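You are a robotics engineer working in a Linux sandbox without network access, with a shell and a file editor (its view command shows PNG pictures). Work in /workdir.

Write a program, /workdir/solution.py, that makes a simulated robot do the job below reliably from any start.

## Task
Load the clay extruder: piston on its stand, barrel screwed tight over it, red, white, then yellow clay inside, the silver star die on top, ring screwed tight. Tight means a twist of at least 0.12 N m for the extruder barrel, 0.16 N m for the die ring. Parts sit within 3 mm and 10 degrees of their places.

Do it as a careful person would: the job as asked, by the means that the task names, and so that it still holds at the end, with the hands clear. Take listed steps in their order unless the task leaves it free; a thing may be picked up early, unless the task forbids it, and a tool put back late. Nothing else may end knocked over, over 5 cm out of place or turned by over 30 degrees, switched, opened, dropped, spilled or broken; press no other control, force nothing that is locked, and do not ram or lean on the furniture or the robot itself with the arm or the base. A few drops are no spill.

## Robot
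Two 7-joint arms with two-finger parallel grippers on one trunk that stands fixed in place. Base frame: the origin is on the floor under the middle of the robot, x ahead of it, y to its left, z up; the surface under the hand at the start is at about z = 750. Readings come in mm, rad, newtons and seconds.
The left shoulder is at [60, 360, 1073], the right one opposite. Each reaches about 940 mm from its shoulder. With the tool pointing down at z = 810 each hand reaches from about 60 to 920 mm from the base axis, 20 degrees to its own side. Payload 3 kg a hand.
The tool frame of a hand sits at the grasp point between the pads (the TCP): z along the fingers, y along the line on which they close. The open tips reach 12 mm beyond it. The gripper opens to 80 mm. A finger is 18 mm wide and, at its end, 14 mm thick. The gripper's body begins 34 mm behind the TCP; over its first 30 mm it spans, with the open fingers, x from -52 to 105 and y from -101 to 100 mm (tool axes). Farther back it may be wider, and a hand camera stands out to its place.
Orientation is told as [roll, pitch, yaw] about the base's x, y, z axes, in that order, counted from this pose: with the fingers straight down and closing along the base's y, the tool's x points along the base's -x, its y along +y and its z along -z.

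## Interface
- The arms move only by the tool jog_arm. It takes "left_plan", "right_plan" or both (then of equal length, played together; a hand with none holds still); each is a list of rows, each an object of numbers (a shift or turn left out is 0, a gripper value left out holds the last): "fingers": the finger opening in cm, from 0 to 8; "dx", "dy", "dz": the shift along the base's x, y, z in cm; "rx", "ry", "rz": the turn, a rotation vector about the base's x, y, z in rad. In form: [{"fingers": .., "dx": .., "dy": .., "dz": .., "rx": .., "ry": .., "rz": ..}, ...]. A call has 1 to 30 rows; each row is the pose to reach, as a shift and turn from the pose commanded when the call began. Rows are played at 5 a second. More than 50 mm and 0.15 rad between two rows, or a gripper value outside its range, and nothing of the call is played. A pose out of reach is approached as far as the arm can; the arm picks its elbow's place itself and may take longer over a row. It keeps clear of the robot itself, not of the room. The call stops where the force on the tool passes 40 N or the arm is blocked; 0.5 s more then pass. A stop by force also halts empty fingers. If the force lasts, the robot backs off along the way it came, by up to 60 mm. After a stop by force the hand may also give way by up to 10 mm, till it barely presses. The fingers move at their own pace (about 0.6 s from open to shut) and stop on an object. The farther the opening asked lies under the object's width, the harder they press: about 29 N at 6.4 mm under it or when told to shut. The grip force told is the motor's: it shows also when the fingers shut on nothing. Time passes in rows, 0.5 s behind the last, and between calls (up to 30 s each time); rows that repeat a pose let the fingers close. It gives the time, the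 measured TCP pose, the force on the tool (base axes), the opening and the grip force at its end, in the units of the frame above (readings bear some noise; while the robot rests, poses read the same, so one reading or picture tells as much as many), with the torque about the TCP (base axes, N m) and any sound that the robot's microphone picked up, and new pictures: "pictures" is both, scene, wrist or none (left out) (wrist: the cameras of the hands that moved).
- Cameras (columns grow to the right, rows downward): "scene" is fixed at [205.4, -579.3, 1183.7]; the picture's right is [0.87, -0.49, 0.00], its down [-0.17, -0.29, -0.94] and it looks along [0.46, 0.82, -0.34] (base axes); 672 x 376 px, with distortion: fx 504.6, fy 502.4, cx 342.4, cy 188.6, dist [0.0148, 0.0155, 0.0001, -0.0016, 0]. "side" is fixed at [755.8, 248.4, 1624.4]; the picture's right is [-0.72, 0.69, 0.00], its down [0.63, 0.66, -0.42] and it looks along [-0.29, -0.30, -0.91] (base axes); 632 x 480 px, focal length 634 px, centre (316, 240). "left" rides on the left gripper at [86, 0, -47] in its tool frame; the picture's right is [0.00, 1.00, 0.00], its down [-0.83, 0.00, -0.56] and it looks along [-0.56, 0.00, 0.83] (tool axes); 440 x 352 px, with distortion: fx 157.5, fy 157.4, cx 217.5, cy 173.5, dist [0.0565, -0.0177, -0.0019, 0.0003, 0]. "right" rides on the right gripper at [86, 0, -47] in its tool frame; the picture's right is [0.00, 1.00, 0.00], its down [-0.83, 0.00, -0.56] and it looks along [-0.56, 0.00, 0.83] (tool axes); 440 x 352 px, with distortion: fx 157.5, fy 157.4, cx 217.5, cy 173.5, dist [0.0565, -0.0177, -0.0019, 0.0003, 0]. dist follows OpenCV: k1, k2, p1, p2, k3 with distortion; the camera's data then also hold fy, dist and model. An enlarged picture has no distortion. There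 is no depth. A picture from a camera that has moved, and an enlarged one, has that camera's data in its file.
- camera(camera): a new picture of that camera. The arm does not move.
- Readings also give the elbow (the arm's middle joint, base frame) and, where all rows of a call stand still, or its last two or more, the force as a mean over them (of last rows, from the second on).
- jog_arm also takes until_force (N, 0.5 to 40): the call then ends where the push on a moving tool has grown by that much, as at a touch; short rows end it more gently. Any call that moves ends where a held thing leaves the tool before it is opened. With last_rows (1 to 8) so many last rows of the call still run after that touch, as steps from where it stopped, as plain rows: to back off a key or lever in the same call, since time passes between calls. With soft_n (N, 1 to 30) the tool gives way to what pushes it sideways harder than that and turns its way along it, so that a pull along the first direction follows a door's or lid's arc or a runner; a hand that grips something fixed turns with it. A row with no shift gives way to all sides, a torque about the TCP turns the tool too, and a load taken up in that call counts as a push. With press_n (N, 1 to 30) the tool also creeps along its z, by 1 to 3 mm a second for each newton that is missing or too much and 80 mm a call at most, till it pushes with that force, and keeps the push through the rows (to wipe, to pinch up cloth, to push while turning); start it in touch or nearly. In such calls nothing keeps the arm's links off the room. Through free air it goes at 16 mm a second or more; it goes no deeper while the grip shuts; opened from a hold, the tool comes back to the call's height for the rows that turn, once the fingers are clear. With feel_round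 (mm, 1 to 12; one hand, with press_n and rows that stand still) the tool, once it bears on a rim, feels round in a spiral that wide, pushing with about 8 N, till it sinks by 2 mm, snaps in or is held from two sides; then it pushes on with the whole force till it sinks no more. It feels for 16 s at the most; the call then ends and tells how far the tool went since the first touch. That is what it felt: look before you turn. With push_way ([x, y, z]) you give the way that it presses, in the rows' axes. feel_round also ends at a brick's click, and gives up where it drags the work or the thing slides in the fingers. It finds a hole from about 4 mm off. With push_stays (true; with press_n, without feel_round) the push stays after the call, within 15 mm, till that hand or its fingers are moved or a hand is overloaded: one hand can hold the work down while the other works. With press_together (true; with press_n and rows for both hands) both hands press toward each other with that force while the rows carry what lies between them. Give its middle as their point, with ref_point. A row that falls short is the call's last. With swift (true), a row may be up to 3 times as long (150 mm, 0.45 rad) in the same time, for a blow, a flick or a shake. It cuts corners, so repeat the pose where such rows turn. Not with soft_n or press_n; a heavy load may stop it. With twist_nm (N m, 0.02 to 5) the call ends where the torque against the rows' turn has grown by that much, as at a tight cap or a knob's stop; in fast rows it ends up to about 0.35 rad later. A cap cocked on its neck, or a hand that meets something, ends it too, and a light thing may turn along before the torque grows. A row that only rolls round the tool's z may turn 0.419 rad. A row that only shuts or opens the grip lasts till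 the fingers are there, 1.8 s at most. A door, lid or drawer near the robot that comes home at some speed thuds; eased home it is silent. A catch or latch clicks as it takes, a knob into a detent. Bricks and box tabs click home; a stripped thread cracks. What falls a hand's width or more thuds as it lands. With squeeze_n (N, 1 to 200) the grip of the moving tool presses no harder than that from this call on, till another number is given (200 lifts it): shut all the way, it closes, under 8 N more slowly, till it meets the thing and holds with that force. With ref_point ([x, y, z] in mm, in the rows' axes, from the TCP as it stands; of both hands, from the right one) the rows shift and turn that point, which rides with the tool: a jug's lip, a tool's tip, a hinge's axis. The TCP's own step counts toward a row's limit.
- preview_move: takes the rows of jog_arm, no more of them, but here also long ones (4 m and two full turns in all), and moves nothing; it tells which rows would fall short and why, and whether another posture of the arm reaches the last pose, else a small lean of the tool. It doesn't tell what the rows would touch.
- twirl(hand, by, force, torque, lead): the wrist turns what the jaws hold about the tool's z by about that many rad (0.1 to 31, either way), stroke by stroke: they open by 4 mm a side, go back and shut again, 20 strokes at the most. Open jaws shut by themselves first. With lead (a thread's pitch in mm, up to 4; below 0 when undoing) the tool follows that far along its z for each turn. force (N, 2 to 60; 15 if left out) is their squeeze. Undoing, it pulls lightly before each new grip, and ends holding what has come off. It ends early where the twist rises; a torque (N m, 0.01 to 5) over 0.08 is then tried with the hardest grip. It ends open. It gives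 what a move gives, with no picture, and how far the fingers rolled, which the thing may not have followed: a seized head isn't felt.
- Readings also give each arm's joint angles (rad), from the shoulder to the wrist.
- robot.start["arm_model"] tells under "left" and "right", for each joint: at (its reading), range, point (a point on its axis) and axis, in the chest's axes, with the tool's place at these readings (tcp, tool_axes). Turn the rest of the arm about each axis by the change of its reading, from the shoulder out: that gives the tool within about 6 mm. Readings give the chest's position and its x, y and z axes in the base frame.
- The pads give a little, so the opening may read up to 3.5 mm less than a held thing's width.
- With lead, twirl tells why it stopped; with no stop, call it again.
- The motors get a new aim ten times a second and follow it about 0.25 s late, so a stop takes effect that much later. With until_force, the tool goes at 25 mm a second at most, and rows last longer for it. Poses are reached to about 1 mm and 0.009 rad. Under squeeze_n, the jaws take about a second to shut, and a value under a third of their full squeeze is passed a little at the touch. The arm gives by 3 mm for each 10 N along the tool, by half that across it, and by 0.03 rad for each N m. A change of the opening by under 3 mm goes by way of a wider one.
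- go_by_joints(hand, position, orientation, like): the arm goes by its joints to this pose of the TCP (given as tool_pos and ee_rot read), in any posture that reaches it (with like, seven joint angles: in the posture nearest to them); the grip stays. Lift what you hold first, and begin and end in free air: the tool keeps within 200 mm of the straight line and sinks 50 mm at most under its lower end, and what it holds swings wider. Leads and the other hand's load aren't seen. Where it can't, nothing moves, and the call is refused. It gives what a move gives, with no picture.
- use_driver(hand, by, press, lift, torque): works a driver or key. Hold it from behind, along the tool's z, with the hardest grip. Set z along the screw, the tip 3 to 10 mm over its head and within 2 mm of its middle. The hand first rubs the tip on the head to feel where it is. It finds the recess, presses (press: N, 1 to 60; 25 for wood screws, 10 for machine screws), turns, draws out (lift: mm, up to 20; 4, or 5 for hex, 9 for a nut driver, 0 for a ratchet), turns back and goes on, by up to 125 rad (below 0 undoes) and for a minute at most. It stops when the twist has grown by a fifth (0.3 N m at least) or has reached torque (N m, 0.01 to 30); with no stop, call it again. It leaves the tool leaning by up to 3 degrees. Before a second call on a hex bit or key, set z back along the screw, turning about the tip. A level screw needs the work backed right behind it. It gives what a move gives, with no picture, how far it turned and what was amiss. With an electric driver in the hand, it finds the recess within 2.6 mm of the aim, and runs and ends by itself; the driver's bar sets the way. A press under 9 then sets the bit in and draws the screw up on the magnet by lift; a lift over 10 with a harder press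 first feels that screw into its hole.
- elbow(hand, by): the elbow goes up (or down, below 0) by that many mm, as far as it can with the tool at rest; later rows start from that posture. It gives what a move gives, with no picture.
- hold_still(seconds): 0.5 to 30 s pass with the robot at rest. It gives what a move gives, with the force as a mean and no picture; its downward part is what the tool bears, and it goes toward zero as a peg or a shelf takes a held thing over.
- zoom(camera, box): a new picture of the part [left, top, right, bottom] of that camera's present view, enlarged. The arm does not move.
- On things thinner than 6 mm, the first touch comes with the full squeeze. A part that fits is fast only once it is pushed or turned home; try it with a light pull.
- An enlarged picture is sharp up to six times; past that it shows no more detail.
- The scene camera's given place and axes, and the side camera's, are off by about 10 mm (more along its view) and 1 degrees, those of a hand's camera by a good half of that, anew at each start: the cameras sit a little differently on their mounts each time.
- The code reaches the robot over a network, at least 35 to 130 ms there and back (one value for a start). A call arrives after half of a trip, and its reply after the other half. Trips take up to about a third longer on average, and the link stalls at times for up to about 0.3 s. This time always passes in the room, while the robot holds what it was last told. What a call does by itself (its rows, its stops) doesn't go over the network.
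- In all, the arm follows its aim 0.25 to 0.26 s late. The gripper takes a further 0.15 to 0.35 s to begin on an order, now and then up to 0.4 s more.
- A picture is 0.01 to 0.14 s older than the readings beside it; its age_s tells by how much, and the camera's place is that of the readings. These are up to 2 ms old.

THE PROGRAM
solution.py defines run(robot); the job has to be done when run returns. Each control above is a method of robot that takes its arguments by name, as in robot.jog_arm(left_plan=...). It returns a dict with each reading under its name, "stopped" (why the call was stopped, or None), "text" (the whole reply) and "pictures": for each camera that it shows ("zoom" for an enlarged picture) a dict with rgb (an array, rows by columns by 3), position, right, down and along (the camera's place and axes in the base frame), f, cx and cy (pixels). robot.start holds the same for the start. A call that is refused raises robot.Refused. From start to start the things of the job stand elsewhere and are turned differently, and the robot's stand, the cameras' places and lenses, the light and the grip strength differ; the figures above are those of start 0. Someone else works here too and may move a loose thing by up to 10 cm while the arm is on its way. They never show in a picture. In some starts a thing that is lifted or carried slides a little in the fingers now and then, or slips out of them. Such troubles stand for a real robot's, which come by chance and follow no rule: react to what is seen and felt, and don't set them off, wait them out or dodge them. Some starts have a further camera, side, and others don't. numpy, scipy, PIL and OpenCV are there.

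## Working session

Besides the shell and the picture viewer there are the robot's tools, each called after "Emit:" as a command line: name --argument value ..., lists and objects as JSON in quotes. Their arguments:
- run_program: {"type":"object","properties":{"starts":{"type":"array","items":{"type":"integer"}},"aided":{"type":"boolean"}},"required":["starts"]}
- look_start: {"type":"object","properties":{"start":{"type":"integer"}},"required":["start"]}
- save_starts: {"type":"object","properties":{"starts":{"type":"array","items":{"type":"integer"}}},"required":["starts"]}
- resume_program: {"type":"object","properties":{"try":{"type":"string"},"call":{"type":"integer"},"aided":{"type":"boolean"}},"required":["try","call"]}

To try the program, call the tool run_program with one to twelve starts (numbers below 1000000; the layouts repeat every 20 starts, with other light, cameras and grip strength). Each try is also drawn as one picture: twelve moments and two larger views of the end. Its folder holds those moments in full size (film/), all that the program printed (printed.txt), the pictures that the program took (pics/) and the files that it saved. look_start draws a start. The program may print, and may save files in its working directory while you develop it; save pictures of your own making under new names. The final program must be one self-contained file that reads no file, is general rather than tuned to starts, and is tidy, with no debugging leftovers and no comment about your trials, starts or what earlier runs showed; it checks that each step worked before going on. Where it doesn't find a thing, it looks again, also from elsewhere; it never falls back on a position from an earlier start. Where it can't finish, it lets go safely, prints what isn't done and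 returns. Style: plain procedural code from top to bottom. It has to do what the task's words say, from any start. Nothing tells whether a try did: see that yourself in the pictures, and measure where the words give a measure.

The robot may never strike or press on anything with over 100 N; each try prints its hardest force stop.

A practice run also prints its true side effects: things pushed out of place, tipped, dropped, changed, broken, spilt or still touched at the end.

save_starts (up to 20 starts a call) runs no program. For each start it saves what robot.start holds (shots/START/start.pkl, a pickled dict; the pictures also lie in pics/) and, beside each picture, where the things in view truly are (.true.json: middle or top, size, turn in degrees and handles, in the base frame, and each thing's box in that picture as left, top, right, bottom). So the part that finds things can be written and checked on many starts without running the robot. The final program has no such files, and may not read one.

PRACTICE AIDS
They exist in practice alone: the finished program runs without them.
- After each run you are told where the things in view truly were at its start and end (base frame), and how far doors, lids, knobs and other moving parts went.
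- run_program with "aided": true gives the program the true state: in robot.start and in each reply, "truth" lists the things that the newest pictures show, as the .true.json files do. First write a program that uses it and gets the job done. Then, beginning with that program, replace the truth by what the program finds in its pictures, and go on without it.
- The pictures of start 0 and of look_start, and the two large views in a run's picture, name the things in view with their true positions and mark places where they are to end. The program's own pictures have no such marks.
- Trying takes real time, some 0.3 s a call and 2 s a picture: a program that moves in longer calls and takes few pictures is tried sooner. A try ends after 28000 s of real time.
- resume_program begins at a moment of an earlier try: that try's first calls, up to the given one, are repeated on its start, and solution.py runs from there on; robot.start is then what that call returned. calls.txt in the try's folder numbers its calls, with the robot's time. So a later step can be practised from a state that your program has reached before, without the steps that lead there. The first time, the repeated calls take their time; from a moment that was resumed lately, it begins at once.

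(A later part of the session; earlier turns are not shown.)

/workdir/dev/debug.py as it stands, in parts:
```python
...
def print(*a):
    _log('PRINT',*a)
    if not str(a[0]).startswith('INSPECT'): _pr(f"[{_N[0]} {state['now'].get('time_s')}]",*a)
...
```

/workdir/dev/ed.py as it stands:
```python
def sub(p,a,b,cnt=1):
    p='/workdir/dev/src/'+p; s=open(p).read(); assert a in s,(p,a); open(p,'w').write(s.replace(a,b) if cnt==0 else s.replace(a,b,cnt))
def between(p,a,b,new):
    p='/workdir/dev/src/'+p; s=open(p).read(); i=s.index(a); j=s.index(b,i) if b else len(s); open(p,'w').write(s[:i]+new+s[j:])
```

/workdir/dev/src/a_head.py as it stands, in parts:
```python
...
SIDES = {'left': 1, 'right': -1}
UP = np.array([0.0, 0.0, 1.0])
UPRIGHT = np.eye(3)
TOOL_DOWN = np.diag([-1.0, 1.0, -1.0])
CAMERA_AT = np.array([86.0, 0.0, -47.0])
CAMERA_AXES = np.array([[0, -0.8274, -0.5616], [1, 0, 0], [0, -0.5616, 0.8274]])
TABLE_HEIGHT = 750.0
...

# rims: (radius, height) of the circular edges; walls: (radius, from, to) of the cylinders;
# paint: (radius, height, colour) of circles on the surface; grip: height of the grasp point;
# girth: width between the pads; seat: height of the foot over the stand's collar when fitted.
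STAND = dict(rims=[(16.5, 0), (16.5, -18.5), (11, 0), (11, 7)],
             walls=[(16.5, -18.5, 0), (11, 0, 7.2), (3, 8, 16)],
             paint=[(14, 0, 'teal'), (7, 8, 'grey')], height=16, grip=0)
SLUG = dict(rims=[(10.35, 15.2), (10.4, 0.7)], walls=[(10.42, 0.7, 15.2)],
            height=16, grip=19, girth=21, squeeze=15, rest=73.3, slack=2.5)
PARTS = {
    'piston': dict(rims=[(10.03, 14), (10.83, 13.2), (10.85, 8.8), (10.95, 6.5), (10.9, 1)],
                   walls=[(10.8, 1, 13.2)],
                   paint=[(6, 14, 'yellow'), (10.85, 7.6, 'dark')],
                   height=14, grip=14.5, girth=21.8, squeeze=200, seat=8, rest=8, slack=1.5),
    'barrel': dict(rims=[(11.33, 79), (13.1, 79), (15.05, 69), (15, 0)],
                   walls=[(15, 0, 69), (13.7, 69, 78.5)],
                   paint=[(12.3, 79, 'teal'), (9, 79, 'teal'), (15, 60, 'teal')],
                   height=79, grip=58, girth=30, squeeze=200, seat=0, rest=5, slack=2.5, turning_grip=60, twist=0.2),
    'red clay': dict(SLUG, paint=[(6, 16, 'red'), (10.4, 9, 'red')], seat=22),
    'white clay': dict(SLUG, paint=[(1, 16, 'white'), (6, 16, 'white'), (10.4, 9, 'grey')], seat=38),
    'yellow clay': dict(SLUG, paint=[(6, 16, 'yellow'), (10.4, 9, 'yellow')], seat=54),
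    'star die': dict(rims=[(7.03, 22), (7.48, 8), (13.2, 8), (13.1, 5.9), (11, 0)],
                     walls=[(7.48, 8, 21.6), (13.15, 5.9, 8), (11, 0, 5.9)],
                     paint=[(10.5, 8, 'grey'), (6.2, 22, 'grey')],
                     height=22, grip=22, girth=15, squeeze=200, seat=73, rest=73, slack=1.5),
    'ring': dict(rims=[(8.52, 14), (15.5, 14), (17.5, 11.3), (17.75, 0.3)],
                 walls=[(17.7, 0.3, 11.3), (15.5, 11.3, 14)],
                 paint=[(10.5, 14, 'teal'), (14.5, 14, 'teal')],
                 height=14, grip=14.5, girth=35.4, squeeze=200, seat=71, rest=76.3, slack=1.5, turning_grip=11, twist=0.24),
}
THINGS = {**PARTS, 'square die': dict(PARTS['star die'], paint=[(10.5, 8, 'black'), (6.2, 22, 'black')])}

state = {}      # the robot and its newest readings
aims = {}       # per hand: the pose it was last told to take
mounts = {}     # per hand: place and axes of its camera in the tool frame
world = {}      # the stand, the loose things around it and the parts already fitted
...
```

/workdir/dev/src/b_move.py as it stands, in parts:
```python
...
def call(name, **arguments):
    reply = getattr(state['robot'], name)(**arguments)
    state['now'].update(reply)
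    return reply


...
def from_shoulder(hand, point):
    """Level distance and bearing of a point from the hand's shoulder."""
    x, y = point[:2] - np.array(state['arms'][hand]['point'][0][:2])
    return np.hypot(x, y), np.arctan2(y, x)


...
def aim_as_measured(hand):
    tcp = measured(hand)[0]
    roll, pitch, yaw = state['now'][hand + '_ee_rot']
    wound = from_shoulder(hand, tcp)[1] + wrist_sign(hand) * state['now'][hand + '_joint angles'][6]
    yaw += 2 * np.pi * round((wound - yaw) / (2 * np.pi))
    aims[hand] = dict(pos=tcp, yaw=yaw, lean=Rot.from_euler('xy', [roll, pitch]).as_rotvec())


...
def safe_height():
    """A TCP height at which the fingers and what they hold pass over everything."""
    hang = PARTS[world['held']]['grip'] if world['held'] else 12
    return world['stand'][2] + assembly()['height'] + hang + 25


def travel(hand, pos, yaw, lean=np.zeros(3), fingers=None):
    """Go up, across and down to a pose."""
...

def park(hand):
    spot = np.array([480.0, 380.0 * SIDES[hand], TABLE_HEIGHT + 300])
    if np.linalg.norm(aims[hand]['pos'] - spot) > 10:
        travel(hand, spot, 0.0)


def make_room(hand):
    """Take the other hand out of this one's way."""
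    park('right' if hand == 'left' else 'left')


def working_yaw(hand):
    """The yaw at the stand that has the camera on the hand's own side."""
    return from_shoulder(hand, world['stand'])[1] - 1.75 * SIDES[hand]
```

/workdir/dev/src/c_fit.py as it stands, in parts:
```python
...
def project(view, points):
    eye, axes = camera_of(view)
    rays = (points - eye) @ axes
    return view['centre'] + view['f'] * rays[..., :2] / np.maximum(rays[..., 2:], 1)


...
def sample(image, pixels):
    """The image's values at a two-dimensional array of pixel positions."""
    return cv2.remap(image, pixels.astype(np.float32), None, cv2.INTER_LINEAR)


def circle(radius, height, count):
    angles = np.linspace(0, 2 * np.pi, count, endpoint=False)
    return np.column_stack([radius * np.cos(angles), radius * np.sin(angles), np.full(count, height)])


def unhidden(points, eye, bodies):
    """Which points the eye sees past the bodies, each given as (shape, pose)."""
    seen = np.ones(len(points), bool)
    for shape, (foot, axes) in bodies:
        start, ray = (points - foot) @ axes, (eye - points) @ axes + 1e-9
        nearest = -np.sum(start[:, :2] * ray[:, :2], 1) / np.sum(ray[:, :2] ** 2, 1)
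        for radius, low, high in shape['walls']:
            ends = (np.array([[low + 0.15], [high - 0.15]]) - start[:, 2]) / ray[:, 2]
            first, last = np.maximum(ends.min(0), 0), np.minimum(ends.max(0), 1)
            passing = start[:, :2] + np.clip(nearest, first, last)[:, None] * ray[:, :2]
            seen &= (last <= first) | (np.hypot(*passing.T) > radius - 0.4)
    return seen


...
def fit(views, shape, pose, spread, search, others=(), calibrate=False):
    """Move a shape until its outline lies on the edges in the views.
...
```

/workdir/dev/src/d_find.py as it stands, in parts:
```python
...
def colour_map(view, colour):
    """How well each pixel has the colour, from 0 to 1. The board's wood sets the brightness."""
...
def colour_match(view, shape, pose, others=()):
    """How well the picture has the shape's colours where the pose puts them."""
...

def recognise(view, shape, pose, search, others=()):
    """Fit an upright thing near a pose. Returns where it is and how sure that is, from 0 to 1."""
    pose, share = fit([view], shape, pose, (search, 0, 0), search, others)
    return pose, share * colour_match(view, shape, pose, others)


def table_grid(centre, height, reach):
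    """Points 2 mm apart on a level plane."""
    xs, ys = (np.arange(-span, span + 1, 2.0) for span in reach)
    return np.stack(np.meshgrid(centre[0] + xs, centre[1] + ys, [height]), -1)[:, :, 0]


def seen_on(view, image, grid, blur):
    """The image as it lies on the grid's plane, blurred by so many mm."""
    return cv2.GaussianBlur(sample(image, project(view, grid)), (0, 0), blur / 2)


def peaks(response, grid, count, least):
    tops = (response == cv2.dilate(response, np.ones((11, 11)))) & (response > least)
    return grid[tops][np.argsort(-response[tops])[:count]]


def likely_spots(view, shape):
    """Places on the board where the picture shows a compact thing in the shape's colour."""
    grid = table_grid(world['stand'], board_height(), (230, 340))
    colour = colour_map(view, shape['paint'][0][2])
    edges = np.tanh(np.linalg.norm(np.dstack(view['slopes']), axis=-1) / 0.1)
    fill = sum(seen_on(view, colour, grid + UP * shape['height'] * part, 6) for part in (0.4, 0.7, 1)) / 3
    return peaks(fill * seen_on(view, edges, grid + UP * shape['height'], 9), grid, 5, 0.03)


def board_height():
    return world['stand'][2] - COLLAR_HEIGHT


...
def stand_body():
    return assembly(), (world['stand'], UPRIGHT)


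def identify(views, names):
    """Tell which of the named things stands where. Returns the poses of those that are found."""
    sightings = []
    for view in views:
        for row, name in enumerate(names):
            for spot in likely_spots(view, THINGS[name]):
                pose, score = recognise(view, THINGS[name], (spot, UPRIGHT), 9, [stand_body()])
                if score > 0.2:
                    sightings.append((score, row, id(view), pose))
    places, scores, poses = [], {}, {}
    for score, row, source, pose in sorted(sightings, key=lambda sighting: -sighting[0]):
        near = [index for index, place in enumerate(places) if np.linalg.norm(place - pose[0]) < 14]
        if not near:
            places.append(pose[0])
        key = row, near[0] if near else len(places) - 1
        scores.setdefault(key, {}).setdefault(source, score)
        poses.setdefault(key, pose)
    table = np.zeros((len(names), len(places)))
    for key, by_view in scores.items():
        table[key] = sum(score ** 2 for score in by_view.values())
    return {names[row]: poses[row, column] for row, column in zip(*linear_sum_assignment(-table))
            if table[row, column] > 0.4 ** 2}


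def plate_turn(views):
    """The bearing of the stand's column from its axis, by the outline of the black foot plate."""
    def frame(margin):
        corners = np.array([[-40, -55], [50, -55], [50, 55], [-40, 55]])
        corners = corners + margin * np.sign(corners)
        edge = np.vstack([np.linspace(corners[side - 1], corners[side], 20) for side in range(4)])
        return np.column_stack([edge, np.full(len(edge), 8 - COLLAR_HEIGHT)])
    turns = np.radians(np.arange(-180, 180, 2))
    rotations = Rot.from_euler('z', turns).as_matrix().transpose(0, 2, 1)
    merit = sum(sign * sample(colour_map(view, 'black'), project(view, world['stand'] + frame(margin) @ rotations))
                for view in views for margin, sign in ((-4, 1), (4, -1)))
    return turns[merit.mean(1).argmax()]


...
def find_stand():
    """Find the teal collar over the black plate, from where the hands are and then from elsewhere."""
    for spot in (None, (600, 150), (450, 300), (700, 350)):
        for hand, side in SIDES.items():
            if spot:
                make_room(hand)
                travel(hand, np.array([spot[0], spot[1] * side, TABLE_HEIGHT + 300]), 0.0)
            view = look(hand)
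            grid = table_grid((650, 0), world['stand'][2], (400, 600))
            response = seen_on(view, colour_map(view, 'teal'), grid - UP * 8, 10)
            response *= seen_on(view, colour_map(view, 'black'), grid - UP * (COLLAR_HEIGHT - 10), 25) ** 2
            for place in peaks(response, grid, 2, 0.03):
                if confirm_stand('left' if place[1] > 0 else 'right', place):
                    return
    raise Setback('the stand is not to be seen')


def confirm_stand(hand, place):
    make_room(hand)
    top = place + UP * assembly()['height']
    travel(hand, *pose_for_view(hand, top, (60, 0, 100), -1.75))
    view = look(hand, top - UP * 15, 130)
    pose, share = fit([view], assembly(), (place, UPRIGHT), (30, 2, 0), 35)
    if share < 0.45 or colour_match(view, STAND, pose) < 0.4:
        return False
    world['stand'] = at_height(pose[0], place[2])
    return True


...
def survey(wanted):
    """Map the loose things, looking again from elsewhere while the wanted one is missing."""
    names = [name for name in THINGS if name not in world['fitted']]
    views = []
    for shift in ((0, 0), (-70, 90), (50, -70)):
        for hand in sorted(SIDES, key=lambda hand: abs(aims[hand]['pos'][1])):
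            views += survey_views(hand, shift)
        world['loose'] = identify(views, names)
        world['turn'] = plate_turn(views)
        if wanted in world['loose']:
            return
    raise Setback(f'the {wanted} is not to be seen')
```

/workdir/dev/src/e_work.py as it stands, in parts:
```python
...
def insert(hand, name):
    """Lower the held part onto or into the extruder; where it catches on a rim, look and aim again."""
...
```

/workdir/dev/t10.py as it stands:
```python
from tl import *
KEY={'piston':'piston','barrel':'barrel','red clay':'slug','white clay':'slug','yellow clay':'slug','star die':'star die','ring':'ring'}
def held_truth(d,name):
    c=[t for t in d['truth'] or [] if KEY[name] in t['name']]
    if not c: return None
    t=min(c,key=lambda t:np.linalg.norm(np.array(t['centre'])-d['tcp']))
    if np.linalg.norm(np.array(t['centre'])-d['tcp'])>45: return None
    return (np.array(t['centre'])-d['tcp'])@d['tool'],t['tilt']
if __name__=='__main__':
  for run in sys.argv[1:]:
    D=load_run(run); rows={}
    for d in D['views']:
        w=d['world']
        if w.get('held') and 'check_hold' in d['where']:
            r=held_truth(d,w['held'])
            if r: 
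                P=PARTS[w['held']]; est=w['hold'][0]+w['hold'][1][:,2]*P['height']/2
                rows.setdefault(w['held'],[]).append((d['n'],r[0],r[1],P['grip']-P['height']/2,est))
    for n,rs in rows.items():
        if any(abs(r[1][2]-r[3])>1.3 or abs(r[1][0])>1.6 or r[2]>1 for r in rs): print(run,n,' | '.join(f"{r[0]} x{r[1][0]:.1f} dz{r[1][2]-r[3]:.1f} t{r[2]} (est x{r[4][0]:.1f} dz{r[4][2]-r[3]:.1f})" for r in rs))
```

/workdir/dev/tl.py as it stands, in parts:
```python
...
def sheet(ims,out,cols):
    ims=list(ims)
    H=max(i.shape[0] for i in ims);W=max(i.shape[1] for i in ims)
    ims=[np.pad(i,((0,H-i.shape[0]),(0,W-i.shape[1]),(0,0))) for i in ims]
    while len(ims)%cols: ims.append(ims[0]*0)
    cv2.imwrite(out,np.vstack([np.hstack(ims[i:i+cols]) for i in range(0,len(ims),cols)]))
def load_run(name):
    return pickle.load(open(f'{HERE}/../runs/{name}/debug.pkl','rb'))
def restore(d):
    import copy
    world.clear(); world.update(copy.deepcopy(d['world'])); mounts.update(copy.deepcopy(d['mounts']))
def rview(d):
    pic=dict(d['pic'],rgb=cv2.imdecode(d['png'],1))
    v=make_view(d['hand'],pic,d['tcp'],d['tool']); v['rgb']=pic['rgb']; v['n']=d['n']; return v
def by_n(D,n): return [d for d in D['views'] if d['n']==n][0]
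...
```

```bash
cd /workdir/dev; python3 - <<'E'
from tl import *
ims=[]
for run in ['017_start3','017_start4','017_start5','017_start7']:
    D=load_run(run); ds=[d for d in D['views'] if d['where'].startswith('look<inspect')][1::2]
    for d in ds[1:6]:
        restore(d); v=rview(d); im=v['rgb'][30:-30,80:-80,::-1]; ims.append(cv2.resize(im,None,fx=.8,fy=.8))
sheet(ims,'../view/v.png',5)
E
```

```text
(no output)
```

View /workdir/view/v.png

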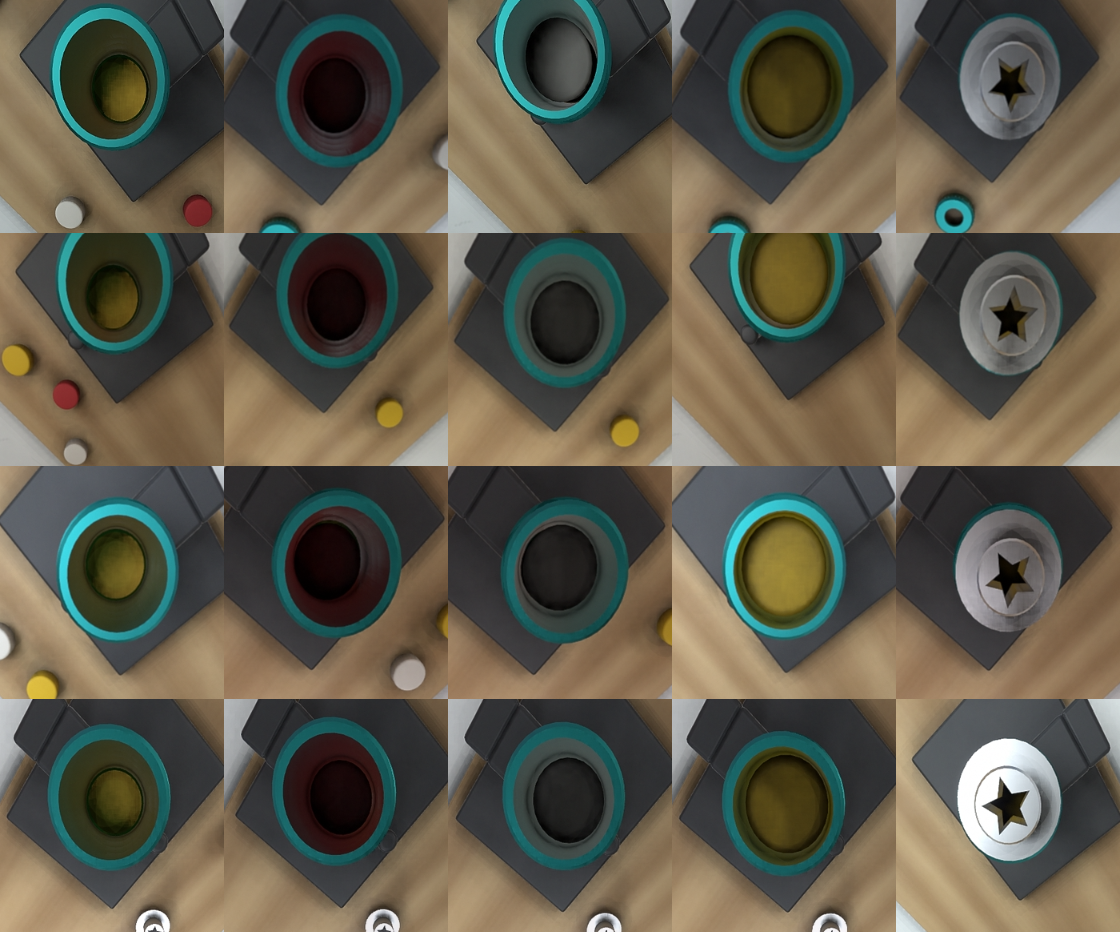

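```bash
cd /workdir/dev; python3 - <<'E'
from tl import *
for run in ['016_start0']+[f'017_start{s}' for s in range(1,9)]:
    D=load_run(run); ds=[d for d in D['views'] if d['where'].startswith('look<inspect')][1::2]; out=[]
    for d,z in zip(ds[1:5],(22,38,54,70)):
        restore(d); v=rview(d); p=project(v,world['stand']+circle(4,z,24)); c=np.median(sample(v['smooth'],p[None])[0],0)
        out.append(f"{c[0]-c[1]:.2f},{c[1]-c[2]:.2f} ({np.exp(c[1])-20:.0f})")
    print(run,' | '.join(out))
# table front edge
D=load_run('017_start2'); d=by_n(D,117); restore(d); v=rview(d)
d=D['views'][0]; restore(d); v=rview(d); print(d['tcp'],v['rgb'].shape)
im=cv2.resize(v['rgb'][:,:,::-1],None,fx=2,fy=2)
for x in range(400,1001,50):
    u=project(v,np.array([[x,200,750.]]))[0]*2; cv2.circle(im,tuple(u.astype(int)),2,(0,0,255),-1); cv2.putText(im,str(x),tuple(u.astype(int)),0,.4,(0,0,255))
cv2.imwrite('../view/v.png',im)
E
```

```text
016_start0 0.09,0.79 (96) | 0.56,-0.02 (15) | -0.00,0.03 (46) | 0.12,0.72 (127)
017_start1 0.08,0.75 (85) | 0.85,-0.05 (44) | -0.03,0.01 (37) | 0.12,0.69 (113)
017_start2 0.05,0.83 (52) | 0.60,0.02 (8)
017_start3 0.11,0.80 (76) | 0.44,-0.01 (4) | -0.02,0.03 (84) | 0.13,0.70 (60)
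017_start4 0.12,0.79 (59) | 0.39,0.00 (5) | 0.02,0.06 (36) | 0.16,0.74 (96)
017_start5 0.08,0.77 (79) | 0.50,-0.00 (4) | 0.05,0.03 (32) | 0.13,0.73 (131)
017_start6 0.09,0.78 (65) | 0.43,-0.00 (6) | 0.01,0.03 (33) | 0.15,0.72 (109)
017_start7 0.09,0.79 (74) | 0.40,-0.02 (6) | 0.01,0.02 (34) | 0.14,0.71 (60)
017_start8 0.10,0.78 (72) | 0.50,-0.01 (6) | 0.04,0.04 (37) | 0.19,0.77 (70)
[ 568.6  220.1 1029.8] (351, 440, 3)
```

View /workdir/view/v.png

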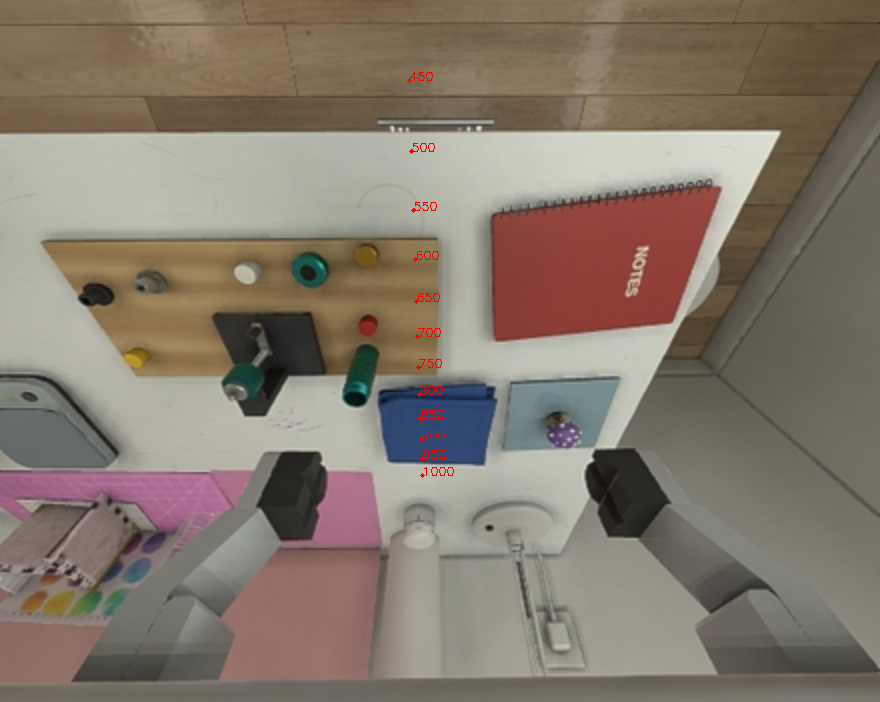

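```bash
cd /workdir/dev; cp -r src src_v1; cat > /tmp/e1.py <<'E'
import sys; sys.path.insert(0,'/workdir/dev')
from ed import *
between('a_head.py','# rims: (radius','state = {}','''# rims: (radius, height) of the circular edges; walls: (radius, from, to) of the cylinders;
# paint: (radius, height, colour) of circles on the surface; tilts: how it can lie once it has fallen;
# grip, waist: where along its axis it is taken when upright, and when fallen; girth: width at the grip;
# rest, seat: height of its foot over the stand's collar when it is let go, and when it is home;
# slack: how much higher than rest it may be let go; twist: the torque in N m that counts as tight.
STAND = dict(rims=[(16.5, 0), (16.5, -18.5), (11, 0), (11, 7)],
             walls=[(16.5, -18.5, 0), (11, 0, 7.2), (3, 8, 16)],
             paint=[(14, 0, 'teal'), (7, 8, 'grey')], height=16, grip=0)
SLUG = dict(rims=[(10.35, 15.2), (10.4, 0.7)], walls=[(10.42, 0.7, 15.2)], height=16, tilts=[ON_SIDE],
            grip=19, waist=8, girth=21, squeeze=15, rest=73.3, slack=2.5)
PARTS = {
    'piston': dict(rims=[(10.03, 14), (10.83, 13.2), (10.85, 8.8), (10.95, 6.5), (10.9, 1)],
                   walls=[(10.8, 1, 13.2)], height=14, tilts=[ON_SIDE, ON_HEAD],
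                   paint=[(6, 14, 'yellow'), (10.85, 7.6, 'dark'), (8, 0, 'yellow')],
                   grip=14.5, waist=7, girth=21.8, squeeze=200, rest=8, seat=8, slack=1.5),
    'barrel': dict(rims=[(11.33, 79), (13.1, 79), (15.05, 69), (15, 0)],
                   walls=[(15, 0, 69), (13.7, 69, 78.5)], height=79, tilts=[ON_SIDE, ON_HEAD],
                   paint=[(12.3, 79, 'teal'), (15, 60, 'teal'), (15, 20, 'teal')],
                   grip=58, waist=55, girth=30, squeeze=200, rest=5, seat=0, slack=2.5, turning_grip=60, twist=0.12),
    'red clay': dict(SLUG, paint=[(6, 16, 'red'), (10.4, 9, 'red')], hue=(0.6, 0), seat=22),
    'white clay': dict(SLUG, paint=[(1, 16, 'white'), (6, 16, 'white'), (10.4, 9, 'grey')], hue=(0, 0), seat=38),
    'yellow clay': dict(SLUG, paint=[(6, 16, 'yellow'), (10.4, 9, 'yellow')], hue=(0.15, 0.7), seat=54),
    'star die': dict(rims=[(7.03, 22), (7.48, 8), (13.2, 8), (13.1, 5.9), (11, 0)],
                     walls=[(7.48, 8, 21.6), (13.15, 5.9, 8), (11, 0, 5.9)], height=22, tilts=[1.22, 1.96, ON_HEAD],
                     paint=[(10.5, 8, 'grey'), (6.2, 22, 'grey'), (9.5, 0, 'grey')],
                     grip=22, waist=7, girth=15, squeeze=200, rest=73, seat=73, slack=1.5),
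    'ring': dict(rims=[(8.52, 14), (15.5, 14), (17.5, 11.3), (17.75, 0.3), (13.9, 0)],
                 walls=[(17.7, 0.3, 11.3), (15.5, 11.3, 14)], height=14, tilts=[ON_SIDE, ON_HEAD],
                 paint=[(10.5, 14, 'teal'), (14.5, 14, 'teal'), (17.7, 6, 'teal'), (16, 0, 'teal')],
                 grip=14.5, waist=7, girth=35.4, squeeze=200, rest=76.3, seat=71, slack=1.5, turning_grip=11, twist=0.16),
}
THINGS = {**PARTS, 'square die': dict(PARTS['star die'], paint=[(10.5, 8, 'black'), (6.2, 22, 'black')])}

''')
sub('a_head.py',"UPRIGHT = np.eye(3)\n","UPRIGHT = np.eye(3)\nON_SIDE, ON_HEAD = np.pi / 2, np.pi\n")

between('b_move.py','def park(hand)','def make_room','''def elbow_has_strayed(hand):
    return np.abs(state['now'][hand + '_joint angles'])[[2, 4]].max() > 0.9


def park(hand):
    """Take the hand to its own side, with the arm in the posture that it began in."""
    spot = np.array([480.0, 380.0 * SIDES[hand], TABLE_HEIGHT + 300])
    if np.linalg.norm(aims[hand]['pos'] - spot) > 10:
        travel(hand, spot, 0.0)
    if elbow_has_strayed(hand):
        call('go_by_joints', hand=hand, position=spot.tolist(), orientation=[0.0, 0.0, 0.0],
             like=list(state['robot'].start[hand + '_joint angles']))
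        aim_as_measured(hand)


''')
sub('b_move.py',"def working_yaw(hand):",'''def nearer_hand(point):
    return min(SIDES, key=lambda hand: from_shoulder(hand, point)[0])


def working_yaw(hand):''')
sub('b_move.py',"hang = PARTS[world['held']]['grip'] if world['held'] else 12","hang = max(PARTS[world['held']]['grip'], 25) if world['held'] else 12")

sub('c_fit.py',"def unhidden(",'''def on_axis(pose, height):
    return pose[0] + pose[1][:, 2] * height


def tilt_of(pose):
    return np.arccos(np.clip(pose[1][2, 2], -1, 1))


def lowest_point(shape, pose):
    """The height of a shape's lowest point."""
    edges = [*shape['rims'], (0, 0), (0, shape['height'])]
    return min(on_axis(pose, height)[2] - radius * np.sin(tilt_of(pose)) for radius, height in edges)


def resting(shape, spot, tilt, heading):
    """The pose of a thing that rests with its middle over the spot, tilted toward the heading."""
    axes = Rot.from_euler('yz', [tilt, heading]).as_matrix()
    foot = spot - axes[:, 2] * shape['height'] / 2
    return foot + UP * (spot[2] - lowest_point(shape, (foot, axes))), axes


def fallen_postures(shape):
    """The tilts and headings that a thing can have when it isn't upright."""
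    return [(tilt, heading) for tilt in shape['tilts']
            for heading in np.radians(np.arange(0, 360, 360 if tilt == ON_HEAD else 30))]


def unhidden(''')

between('d_find.py','def recognise(','def table_grid','''def recognise(views, shape, pose, search, others=(), height_spread=0):
    """Fit a resting thing near a pose. Returns how sure that is, from 0 to 1, and where it is."""
    pose, share = fit(views, shape, pose, (search, height_spread, 0.2 * np.sin(tilt_of(pose))), search, others)
    return share * np.mean([colour_match(view, shape, pose, others) for view in views]), pose


def examine(views, shape, spot, others=()):
    """Like recognise, for a thing that may rest in any posture at about this spot."""
    results = [recognise(views, shape, resting(shape, spot, *posture), 10, others, 5)
               for posture in [(0, 0), *fallen_postures(shape)]]
    return max(results, key=lambda result: result[0] + 0.05 * (tilt_of(result[1]) < 0.01))


''')
between('d_find.py','def likely_spots(','def board_height','''def edge_directions(view):
    """The products of the picture's gradients, levelled so that faint edges count too."""
    if 'directions' not in view:
        right, down = view['slopes']
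        products = np.dstack([(right * right).sum(2), (right * down).sum(2), (down * down).sum(2)])
        view['directions'] = products / (products[..., :1] + products[..., 2:] + 0.06 ** 2)
    return view['directions']


def likely_poses(view, shape, posture, count):
    """Where on the board the picture shows the shape's colour with edges all round."""
    grid = table_grid(world['stand'], board_height(), (230, 340))
    foot, axes = resting(shape, np.zeros(3), *posture)
    levels = [grid + on_axis((foot, axes), shape['height'] * share) for share in (0.4, 0.7, 1)]
    fill = np.mean([seen_on(view, colour_map(view, shape['paint'][0][2]), level, 6) for level in levels], 0)
    xx, xy, yy = cv2.split(seen_on(view, edge_directions(view), levels[-1], 9))
    return [(spot + foot, axes) for spot in peaks(fill * np.sqrt(np.abs(xx * yy - xy ** 2)), grid, count, 0.008)]


''')
between('d_find.py','def identify(','def plate_turn','''def sight(views, name, postures, count):
    """All that looks like the named thing in one of the postures: (score, name, view's number, pose)."""
    found = []
    for number, view in enumerate(views):
        for start in (pose for posture in postures for pose in likely_poses(view, THINGS[name], posture, count)):
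            score, pose = recognise([view], THINGS[name], start, 9, [stand_body()])
            found += [(score, name, number, pose)] * bool(score > 0.2)
    return found


def identify(views, names):
    """Tell which of the named things rests where. Returns the poses of those that are found."""
    sightings = []
    for name in names:
        found = sight(views, name, [(0, 0)], 5)
        if name in PARTS and not any(score > 0.6 for score, *_ in found):
            found += sight(views, name, fallen_postures(PARTS[name]), 2)
        sightings += found
    places, scores, poses = [], {}, {}
    for score, name, number, pose in sorted(sightings, key=lambda sighting: -sighting[0]):
        middle = on_axis(pose, THINGS[name]['height'] / 2)[:2]
        near = [index for index, place in enumerate(places) if np.linalg.norm(place - middle) < 14]
        if not near:
            places.append(middle)
        key = names.index(name), near[0] if near else len(places) - 1
        scores.setdefault(key, {}).setdefault(number, score)
        poses.setdefault(key, pose)
    table = np.zeros((len(names), len(places)))
    for key, by_view in scores.items():
        table[key] = sum(score ** 2 for score in by_view.values())
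    return {names[row]: poses[row, column] for row, column in zip(*linear_sum_assignment(-table))
            if table[row, column] > 0.4 ** 2}


''')
sub('d_find.py',"if confirm_stand('left' if place[1] > 0 else 'right', place):","if confirm_stand(place):")
sub('d_find.py',"def confirm_stand(hand, place):\n    make_room(hand)",'def confirm_stand(place):\n    """Look from nearby whether the stand is at about this place, and note where exactly."""\n    hand = nearer_hand(place)\n    make_room(hand)')
sub('d_find.py',"""        if wanted in world['loose']:
            return
""","""        if wanted in world['loose']:
            spots = [world['stand']] + [pose[0] for pose in world['loose'].values()]
            world.setdefault('area', (np.min(spots, 0)[:2], np.max(spots, 0)[:2]))
            return
""")
E
python3 /tmp/e1.py
cat > t11.py <<'E'
from tl import *
from t10 import KEY
KEY['square die']='square die'
def surveys(D):
    ds=[d for d in D['views'] if 'survey_views' in d['where']]
    return [ds[i:i+4] for i in range(0,len(ds),4)]
for run in sys.argv[1:]:
    D=load_run(run)
    for ds in surveys(D)[:2]:
        restore(ds[-1]); V=[rview(d) for d in ds]; T=[t for d in ds for t in d['truth'] or []]
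        t0=time.time(); names=[n for n in THINGS if n not in world['fitted']]; r=identify(V,names); out=[]
        for n in names:
            if n not in r: out.append(n+' MISSING'); continue
            c=on_axis(r[n],THINGS[n]['height']/2); tt=min(T,key=lambda t:np.linalg.norm(np.array(t['centre'][:2])-c[:2]))
            e=np.linalg.norm(np.array(tt['centre'][:2])-c[:2]); S=sorted(sight(V,n,[(0,0)],5),key=lambda s:-s[0])
            good=max([s[0] for s in S if np.linalg.norm(s[3][0][:2]-c[:2])<14]+[0]); bad=max([s[0] for s in S if np.linalg.norm(s[3][0][:2]-c[:2])>=14]+[0])
            flag='' if KEY[n] in tt['name'] and e<4 and abs(np.degrees(tilt_of(r[n]))-tt['tilt'])<20 else f" WRONG({tt['name']} {e:.0f} t{np.degrees(tilt_of(r[n])):.0f}/{tt['tilt']})"
            out.append(f"{n[:6]} {good:.2f}/{bad:.2f}{flag}")
        print(run,ds[0]['n'],' '.join(out))
E
time python3 t11.py 016_start0 017_start{1..8}
```

```text
016_start0 27 piston 0.78/0.69 barrel 0.86/0.21 red cl 0.94/0.26 white  1.00/0.38 yellow 0.99/0.88 star d 0.88/0.51 ring 0.70/0.53 square 0.91/0.49
017_start1 27 piston 0.86/0.59 barrel 0.82/0.26 red cl 0.99/0.28 white  0.94/0.38 yellow 0.98/0.65 star d 0.90/0.49 ring 0.91/0.69 square 0.96/0.47
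017_start1 103 red cl 1.00/0.23 white  0.93/0.36 yellow 0.99/0.00 star d 0.89/0.53 ring 0.90/0.00 square 0.95/0.50
017_start2 27 piston 0.89/0.65 barrel 0.78/0.00 red cl 0.99/0.32 white  0.99/0.38 yellow 1.00/0.97 star d 0.96/0.33 ring 0.95/0.63 square 0.93/0.47
017_start2 113 white  0.91/0.36 yellow 0.99/0.00 star d 0.96/0.52 ring 0.94/0.00 square 0.93/0.52
017_start3 27 piston 0.81/0.71 barrel 0.74/0.00 red cl 0.99/0.29 white  0.94/0.38 yellow 1.00/0.79 star d 0.83/0.53 ring 0.92/0.57 square 0.91/0.45
017_start4 27 piston 0.87/0.77 barrel 0.84/0.00 red cl 0.99/0.28 white  0.85/0.38 yellow 0.96/0.78 star d 0.81/0.52 ring 0.90/0.64 square 0.91/0.46
017_start5 27 piston 0.91/0.65 barrel 0.86/0.00 red cl 0.97/0.25 white  0.94/0.37 yellow 0.99/0.76 star d 0.85/0.49 ring 0.95/0.68 square 0.92/0.49
017_start6 27 piston 0.88/0.56 barrel 0.88/0.00 red cl 1.00/0.28 white  0.94/0.37 yellow 0.96/0.76 star d 0.86/0.72 ring 0.95/0.69 square 0.93/0.48
017_start6 63 barrel 0.88/0.00 red cl 1.00/0.28 white  0.93/0.37 yellow 1.00/0.00 star d 0.87/0.74 ring 0.94/0.66 square 0.93/0.52
017_start7 27 piston 0.94/0.83 barrel 0.87/0.00 red cl 0.98/0.24 white  0.88/0.36 yellow 0.98/0.85 star d 0.90/0.55 ring 0.95/0.63 square 0.94/0.51
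017_start7 178 ring 0.75/0.00 WRONG(die ring 2 t0/180) square 0.95/0.48
017_start8 27 piston 0.91/0.51 barrel 0.78/0.00 red cl 1.00/0.27 white  0.89/0.38 yellow 0.88/0.83 star d 0.73/0.33 ring 0.76/0.59 square 0.94/0.45
017_start8 161 star d 0.75/0.29 ring 0.77/0.00 square 0.92/0.48
real	0m49.609s
user	0m49.401s
sys	0m0.300s
```

```bash
cd /workdir/dev; cat > t12.py <<'E'
from tl import *
from t10 import KEY
RIV={'piston':'yellow clay','yellow clay':'piston','star die':'square die'}
for run in sys.argv[1:]:
    D=load_run(run); out=[]
    for d in D['views']:
        if d['where'].startswith('look<look_at<pick') and d['width']>0 and not d['world']['held'] and d['fits'] and d['fits'][0][0].startswith('recognise'):
            restore(d); v=rview(d); name=next(n for n in PARTS if n not in world['fitted']); P=PARTS[name]
            spot=world['loose'][name][0]
            res=[(recognise([v],P,resting(P,spot,*p),10,[],5),p) for p in [(0,0),*fallen_postures(P)]]
            up=res[0][0]; best=max(res[1:],key=lambda r:r[0][0])
            s=f"{name[:6]} {up[0]:.2f}(z{up[1][0][2]-board_height():.1f})/{best[0][0]:.2f}@{np.degrees(best[1][0]):.0f}"
            if name in RIV: s+=f" r{recognise([v],THINGS[RIV[name]],(spot,UPRIGHT),10,[],0)[0]:.2f}"
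            out.append(s)
    print(run[4:],' | '.join(out))
E
time python3 t12.py 016_start0 017_start{1..8}
```

```text
start0 piston 0.94(z-0.5)/0.65@180 r0.27 | barrel 0.83(z-0.2)/0.52@180 | red cl 0.84(z-1.0)/0.54@90 | white  0.75(z-0.5)/0.45@90 | yellow 0.82(z-1.1)/0.48@90 r0.22 | star d 0.79(z0.2)/0.54@180 r0.00 | ring 0.84(z-0.3)/0.51@180
start1 piston 0.89(z-0.5)/0.60@180 r0.29 | barrel 0.76(z0.1)/0.49@180 | red cl 0.00(z3.1)/0.00@90 | red cl 0.82(z-0.7)/0.52@90 | white  0.76(z-0.9)/0.52@90 | yellow 0.80(z-1.0)/0.44@90 r0.23 | star d 0.82(z0.1)/0.53@180 r0.00 | ring 0.85(z-0.0)/0.55@180
start2 piston 0.91(z-0.5)/0.61@180 r0.38 | barrel 0.77(z-0.3)/0.51@180 | red cl 0.81(z-0.9)/0.51@90
start3 piston 0.94(z-0.4)/0.62@180 r0.30 | barrel 0.79(z-0.0)/0.49@180 | red cl 0.78(z-0.3)/0.48@90 | white  0.85(z-0.9)/0.53@90 | yellow 0.79(z-0.8)/0.45@90 r0.26 | star d 0.79(z0.3)/0.38@180 r0.00 | ring 0.85(z-0.1)/0.52@180
start4 piston 0.87(z-0.2)/0.62@180 r0.30 | barrel 0.81(z0.0)/0.48@180 | red cl 0.70(z-0.7)/0.40@90 | white  0.80(z-0.5)/0.42@90 | yellow 0.82(z-0.9)/0.48@90 r0.24 | star d 0.72(z0.1)/0.31@70 r0.00 | ring 0.86(z-0.1)/0.51@180
start5 piston 0.94(z0.1)/0.69@180 r0.27 | barrel 0.79(z-0.3)/0.53@180 | red cl 0.74(z-0.8)/0.49@90 | white  0.74(z-0.7)/0.53@90 | yellow 0.74(z0.4)/0.48@90 r0.24 | star d 0.79(z0.2)/0.53@180 r0.00 | ring 0.87(z-0.1)/0.51@180
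start6 piston 0.93(z-0.7)/0.63@180 r0.36 | barrel 0.75(z-0.3)/0.52@180 | barrel 0.77(z-0.2)/0.47@180 | red cl 0.84(z-0.9)/0.47@90 | white  0.80(z-1.0)/0.52@90 | yellow 0.80(z-0.1)/0.54@90 r0.25 | star d 0.84(z-0.3)/0.43@180 r0.00 | ring 0.86(z-0.1)/0.49@180
start7 piston 0.94(z-0.3)/0.71@180 r0.27 | barrel 0.75(z-0.4)/0.45@180 | red cl 0.87(z-0.7)/0.51@90 | white  0.75(z-0.9)/0.49@90 | yellow 0.84(z-1.1)/0.46@90 r0.17 | star d 0.86(z0.3)/0.36@112 r0.00 | ring 0.84(z0.0)/0.49@180 | ring 0.41(z1.7)/0.82@180
start8 piston 0.86(z-0.3)/0.60@180 r0.26 | barrel 0.75(z-0.3)/0.45@180 | red cl 0.76(z-0.8)/0.51@90 | white  0.82(z-0.6)/0.53@90 | yellow 0.80(z-1.5)/0.48@90 r0.18 | star d 0.77(z0.2)/0.52@180 r0.00 | star d 0.76(z0.3)/0.50@180 r0.00 | star d 0.78(z0.3)/0.53@180 r0.00 | star d 0.21(z-5.1)/0.30@112 r0.08
real	0m40.379s
user	0m38.304s
sys	0m6.091s
```

```bash
cd /workdir/dev; cat > t13.py <<'E'
from tl import *
from t10 import KEY
import copy
cases={}
for run in ['016_start0']+[f'017_start{s}' for s in range(1,9)]:
    D=load_run(run); V=D['views']
    for i,d in enumerate(V[:-1]):
        if d['where'].startswith('look<look_at<pick') and V[i+1]['where'].startswith('look<look_at<pick'):
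            restore(d); name=next(n for n in PARTS if n not in world['fitted']); e=V[i+1]
            spot=e['world']['loose'][name][0]; t=min([t for t in e['truth'] if KEY[name] in t['name']],key=lambda t:np.linalg.norm(np.array(t['centre'])-spot))
            if t['tilt']<5: cases.setdefault(KEY[name],[]).append((copy.deepcopy(d['mounts']),rview(d),rview(e),spot,np.array(t['centre'])))
def ev(shape,cs):
    R=[]
    for m,v1,v2,spot,t in cs:
        mounts.update(m); u=-v2['tool'][:,0]
        p1,q1=fit([v1],shape,(spot,UPRIGHT),(3,0,0),2); p2,q2=fit([v2],shape,(spot,UPRIGHT),(3,0,0),2); p3,q3=fit([v2],shape,(spot,UPRIGHT),(3,3,0),2)
        R.append((q1,q2,(p1[0]-t)@u,(p2[0]-t)@u,p3[0][2]-spot[2],q3,spot[2]-759))
    return np.mean(R,0)
if __name__=='__main__':
    print('q1 q2 bias1 bias2 dz q3 zboard')
    for k,n in (('piston','piston'),('barrel','barrel'),('slug','red clay'),('star die','star die'),('ring','ring')): print(k,len(cases[k]),ev(PARTS[n],cases[k]))
    for r1,h1,r2,h2 in [(10.35,14.7,10.4,.7),(10.45,14.7,10.45,.7),(10.45,14.9,10.45,.3),(10.5,14.5,10.5,.5),(10.45,15,10.4,0),(10.3,15.2,10.5,.3),(10.5,14.8,10.5,1)]:
        print(r1,h1,r2,h2,ev(dict(SLUG,rims=[(r1,h1),(r2,h2)],walls=[(10.45,h2,h1)]),cases['slug']))
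E
time python3 t13.py
```

```text
q1 q2 bias1 bias2 dz q3 zboard
piston 9 [ 0.9   0.79 -0.    0.14 -0.01  0.8  -0.  ]
barrel 10 [0.88 0.86 0.07 0.21 0.12 0.87 0.07]
slug 25 [ 0.74  0.64  0.03  0.47 -0.34  0.68  0.05]
star die 10 [0.79 0.6  0.26 0.25 0.06 0.59 0.11]
ring 7 [0.85 0.79 0.03 0.3  0.16 0.79 0.06]
10.35 14.7 10.4 0.7 [0.83 0.63 0.46 0.77 0.62 0.69 0.05]
10.45 14.7 10.45 0.7 [0.82 0.67 0.46 0.84 0.39 0.7  0.05]
10.45 14.9 10.45 0.3 [ 0.7   0.63  0.28  0.91 -0.25  0.67  0.05]
10.5 14.5 10.5 0.5 [0.81 0.67 0.68 1.14 0.43 0.69 0.05]
10.45 15 10.4 0 [ 0.72  0.61  0.13  0.58 -0.23  0.64  0.05]
10.3 15.2 10.5 0.3 [ 0.74  0.59 -0.01  0.42 -0.25  0.63  0.05]
10.5 14.8 10.5 1 [0.77 0.66 0.31 0.62 0.33 0.69 0.05]
real	0m7.783s
user	0m7.264s
sys	0m0.704s
```

```bash
cd /workdir/dev; python3 - <<'E'
from t13 import *
for r1,h1,r2,h2 in [(10.35,15.2,10.4,1.1),(10.35,15.0,10.4,1.1),(10.2,15.2,10.4,1.1),(10.2,15.2,10.5,1.2),(10.1,15.3,10.4,0.9),(10.3,15.0,10.5,1.4)]:
    print(r1,h1,r2,h2,ev(dict(SLUG,rims=[(r1,h1),(r2,h2)],walls=[(10.42,h2,h1)]),cases['slug']))
E
```

```text
10.35 15.2 10.4 1.1 [0.81 0.68 0.   0.2  0.04 0.7  0.05]
10.35 15.0 10.4 1.1 [0.83 0.65 0.12 0.33 0.44 0.69 0.05]
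10.2 15.2 10.4 1.1 [0.8  0.66 0.09 0.33 0.28 0.68 0.05]
10.2 15.2 10.5 1.2 [0.78 0.65 0.11 0.34 0.23 0.67 0.05]
10.1 15.3 10.4 0.9 [0.76 0.66 0.17 0.43 0.05 0.68 0.05]
10.3 15.0 10.5 1.4 [0.82 0.6  0.12 0.23 0.68 0.65 0.05]
```

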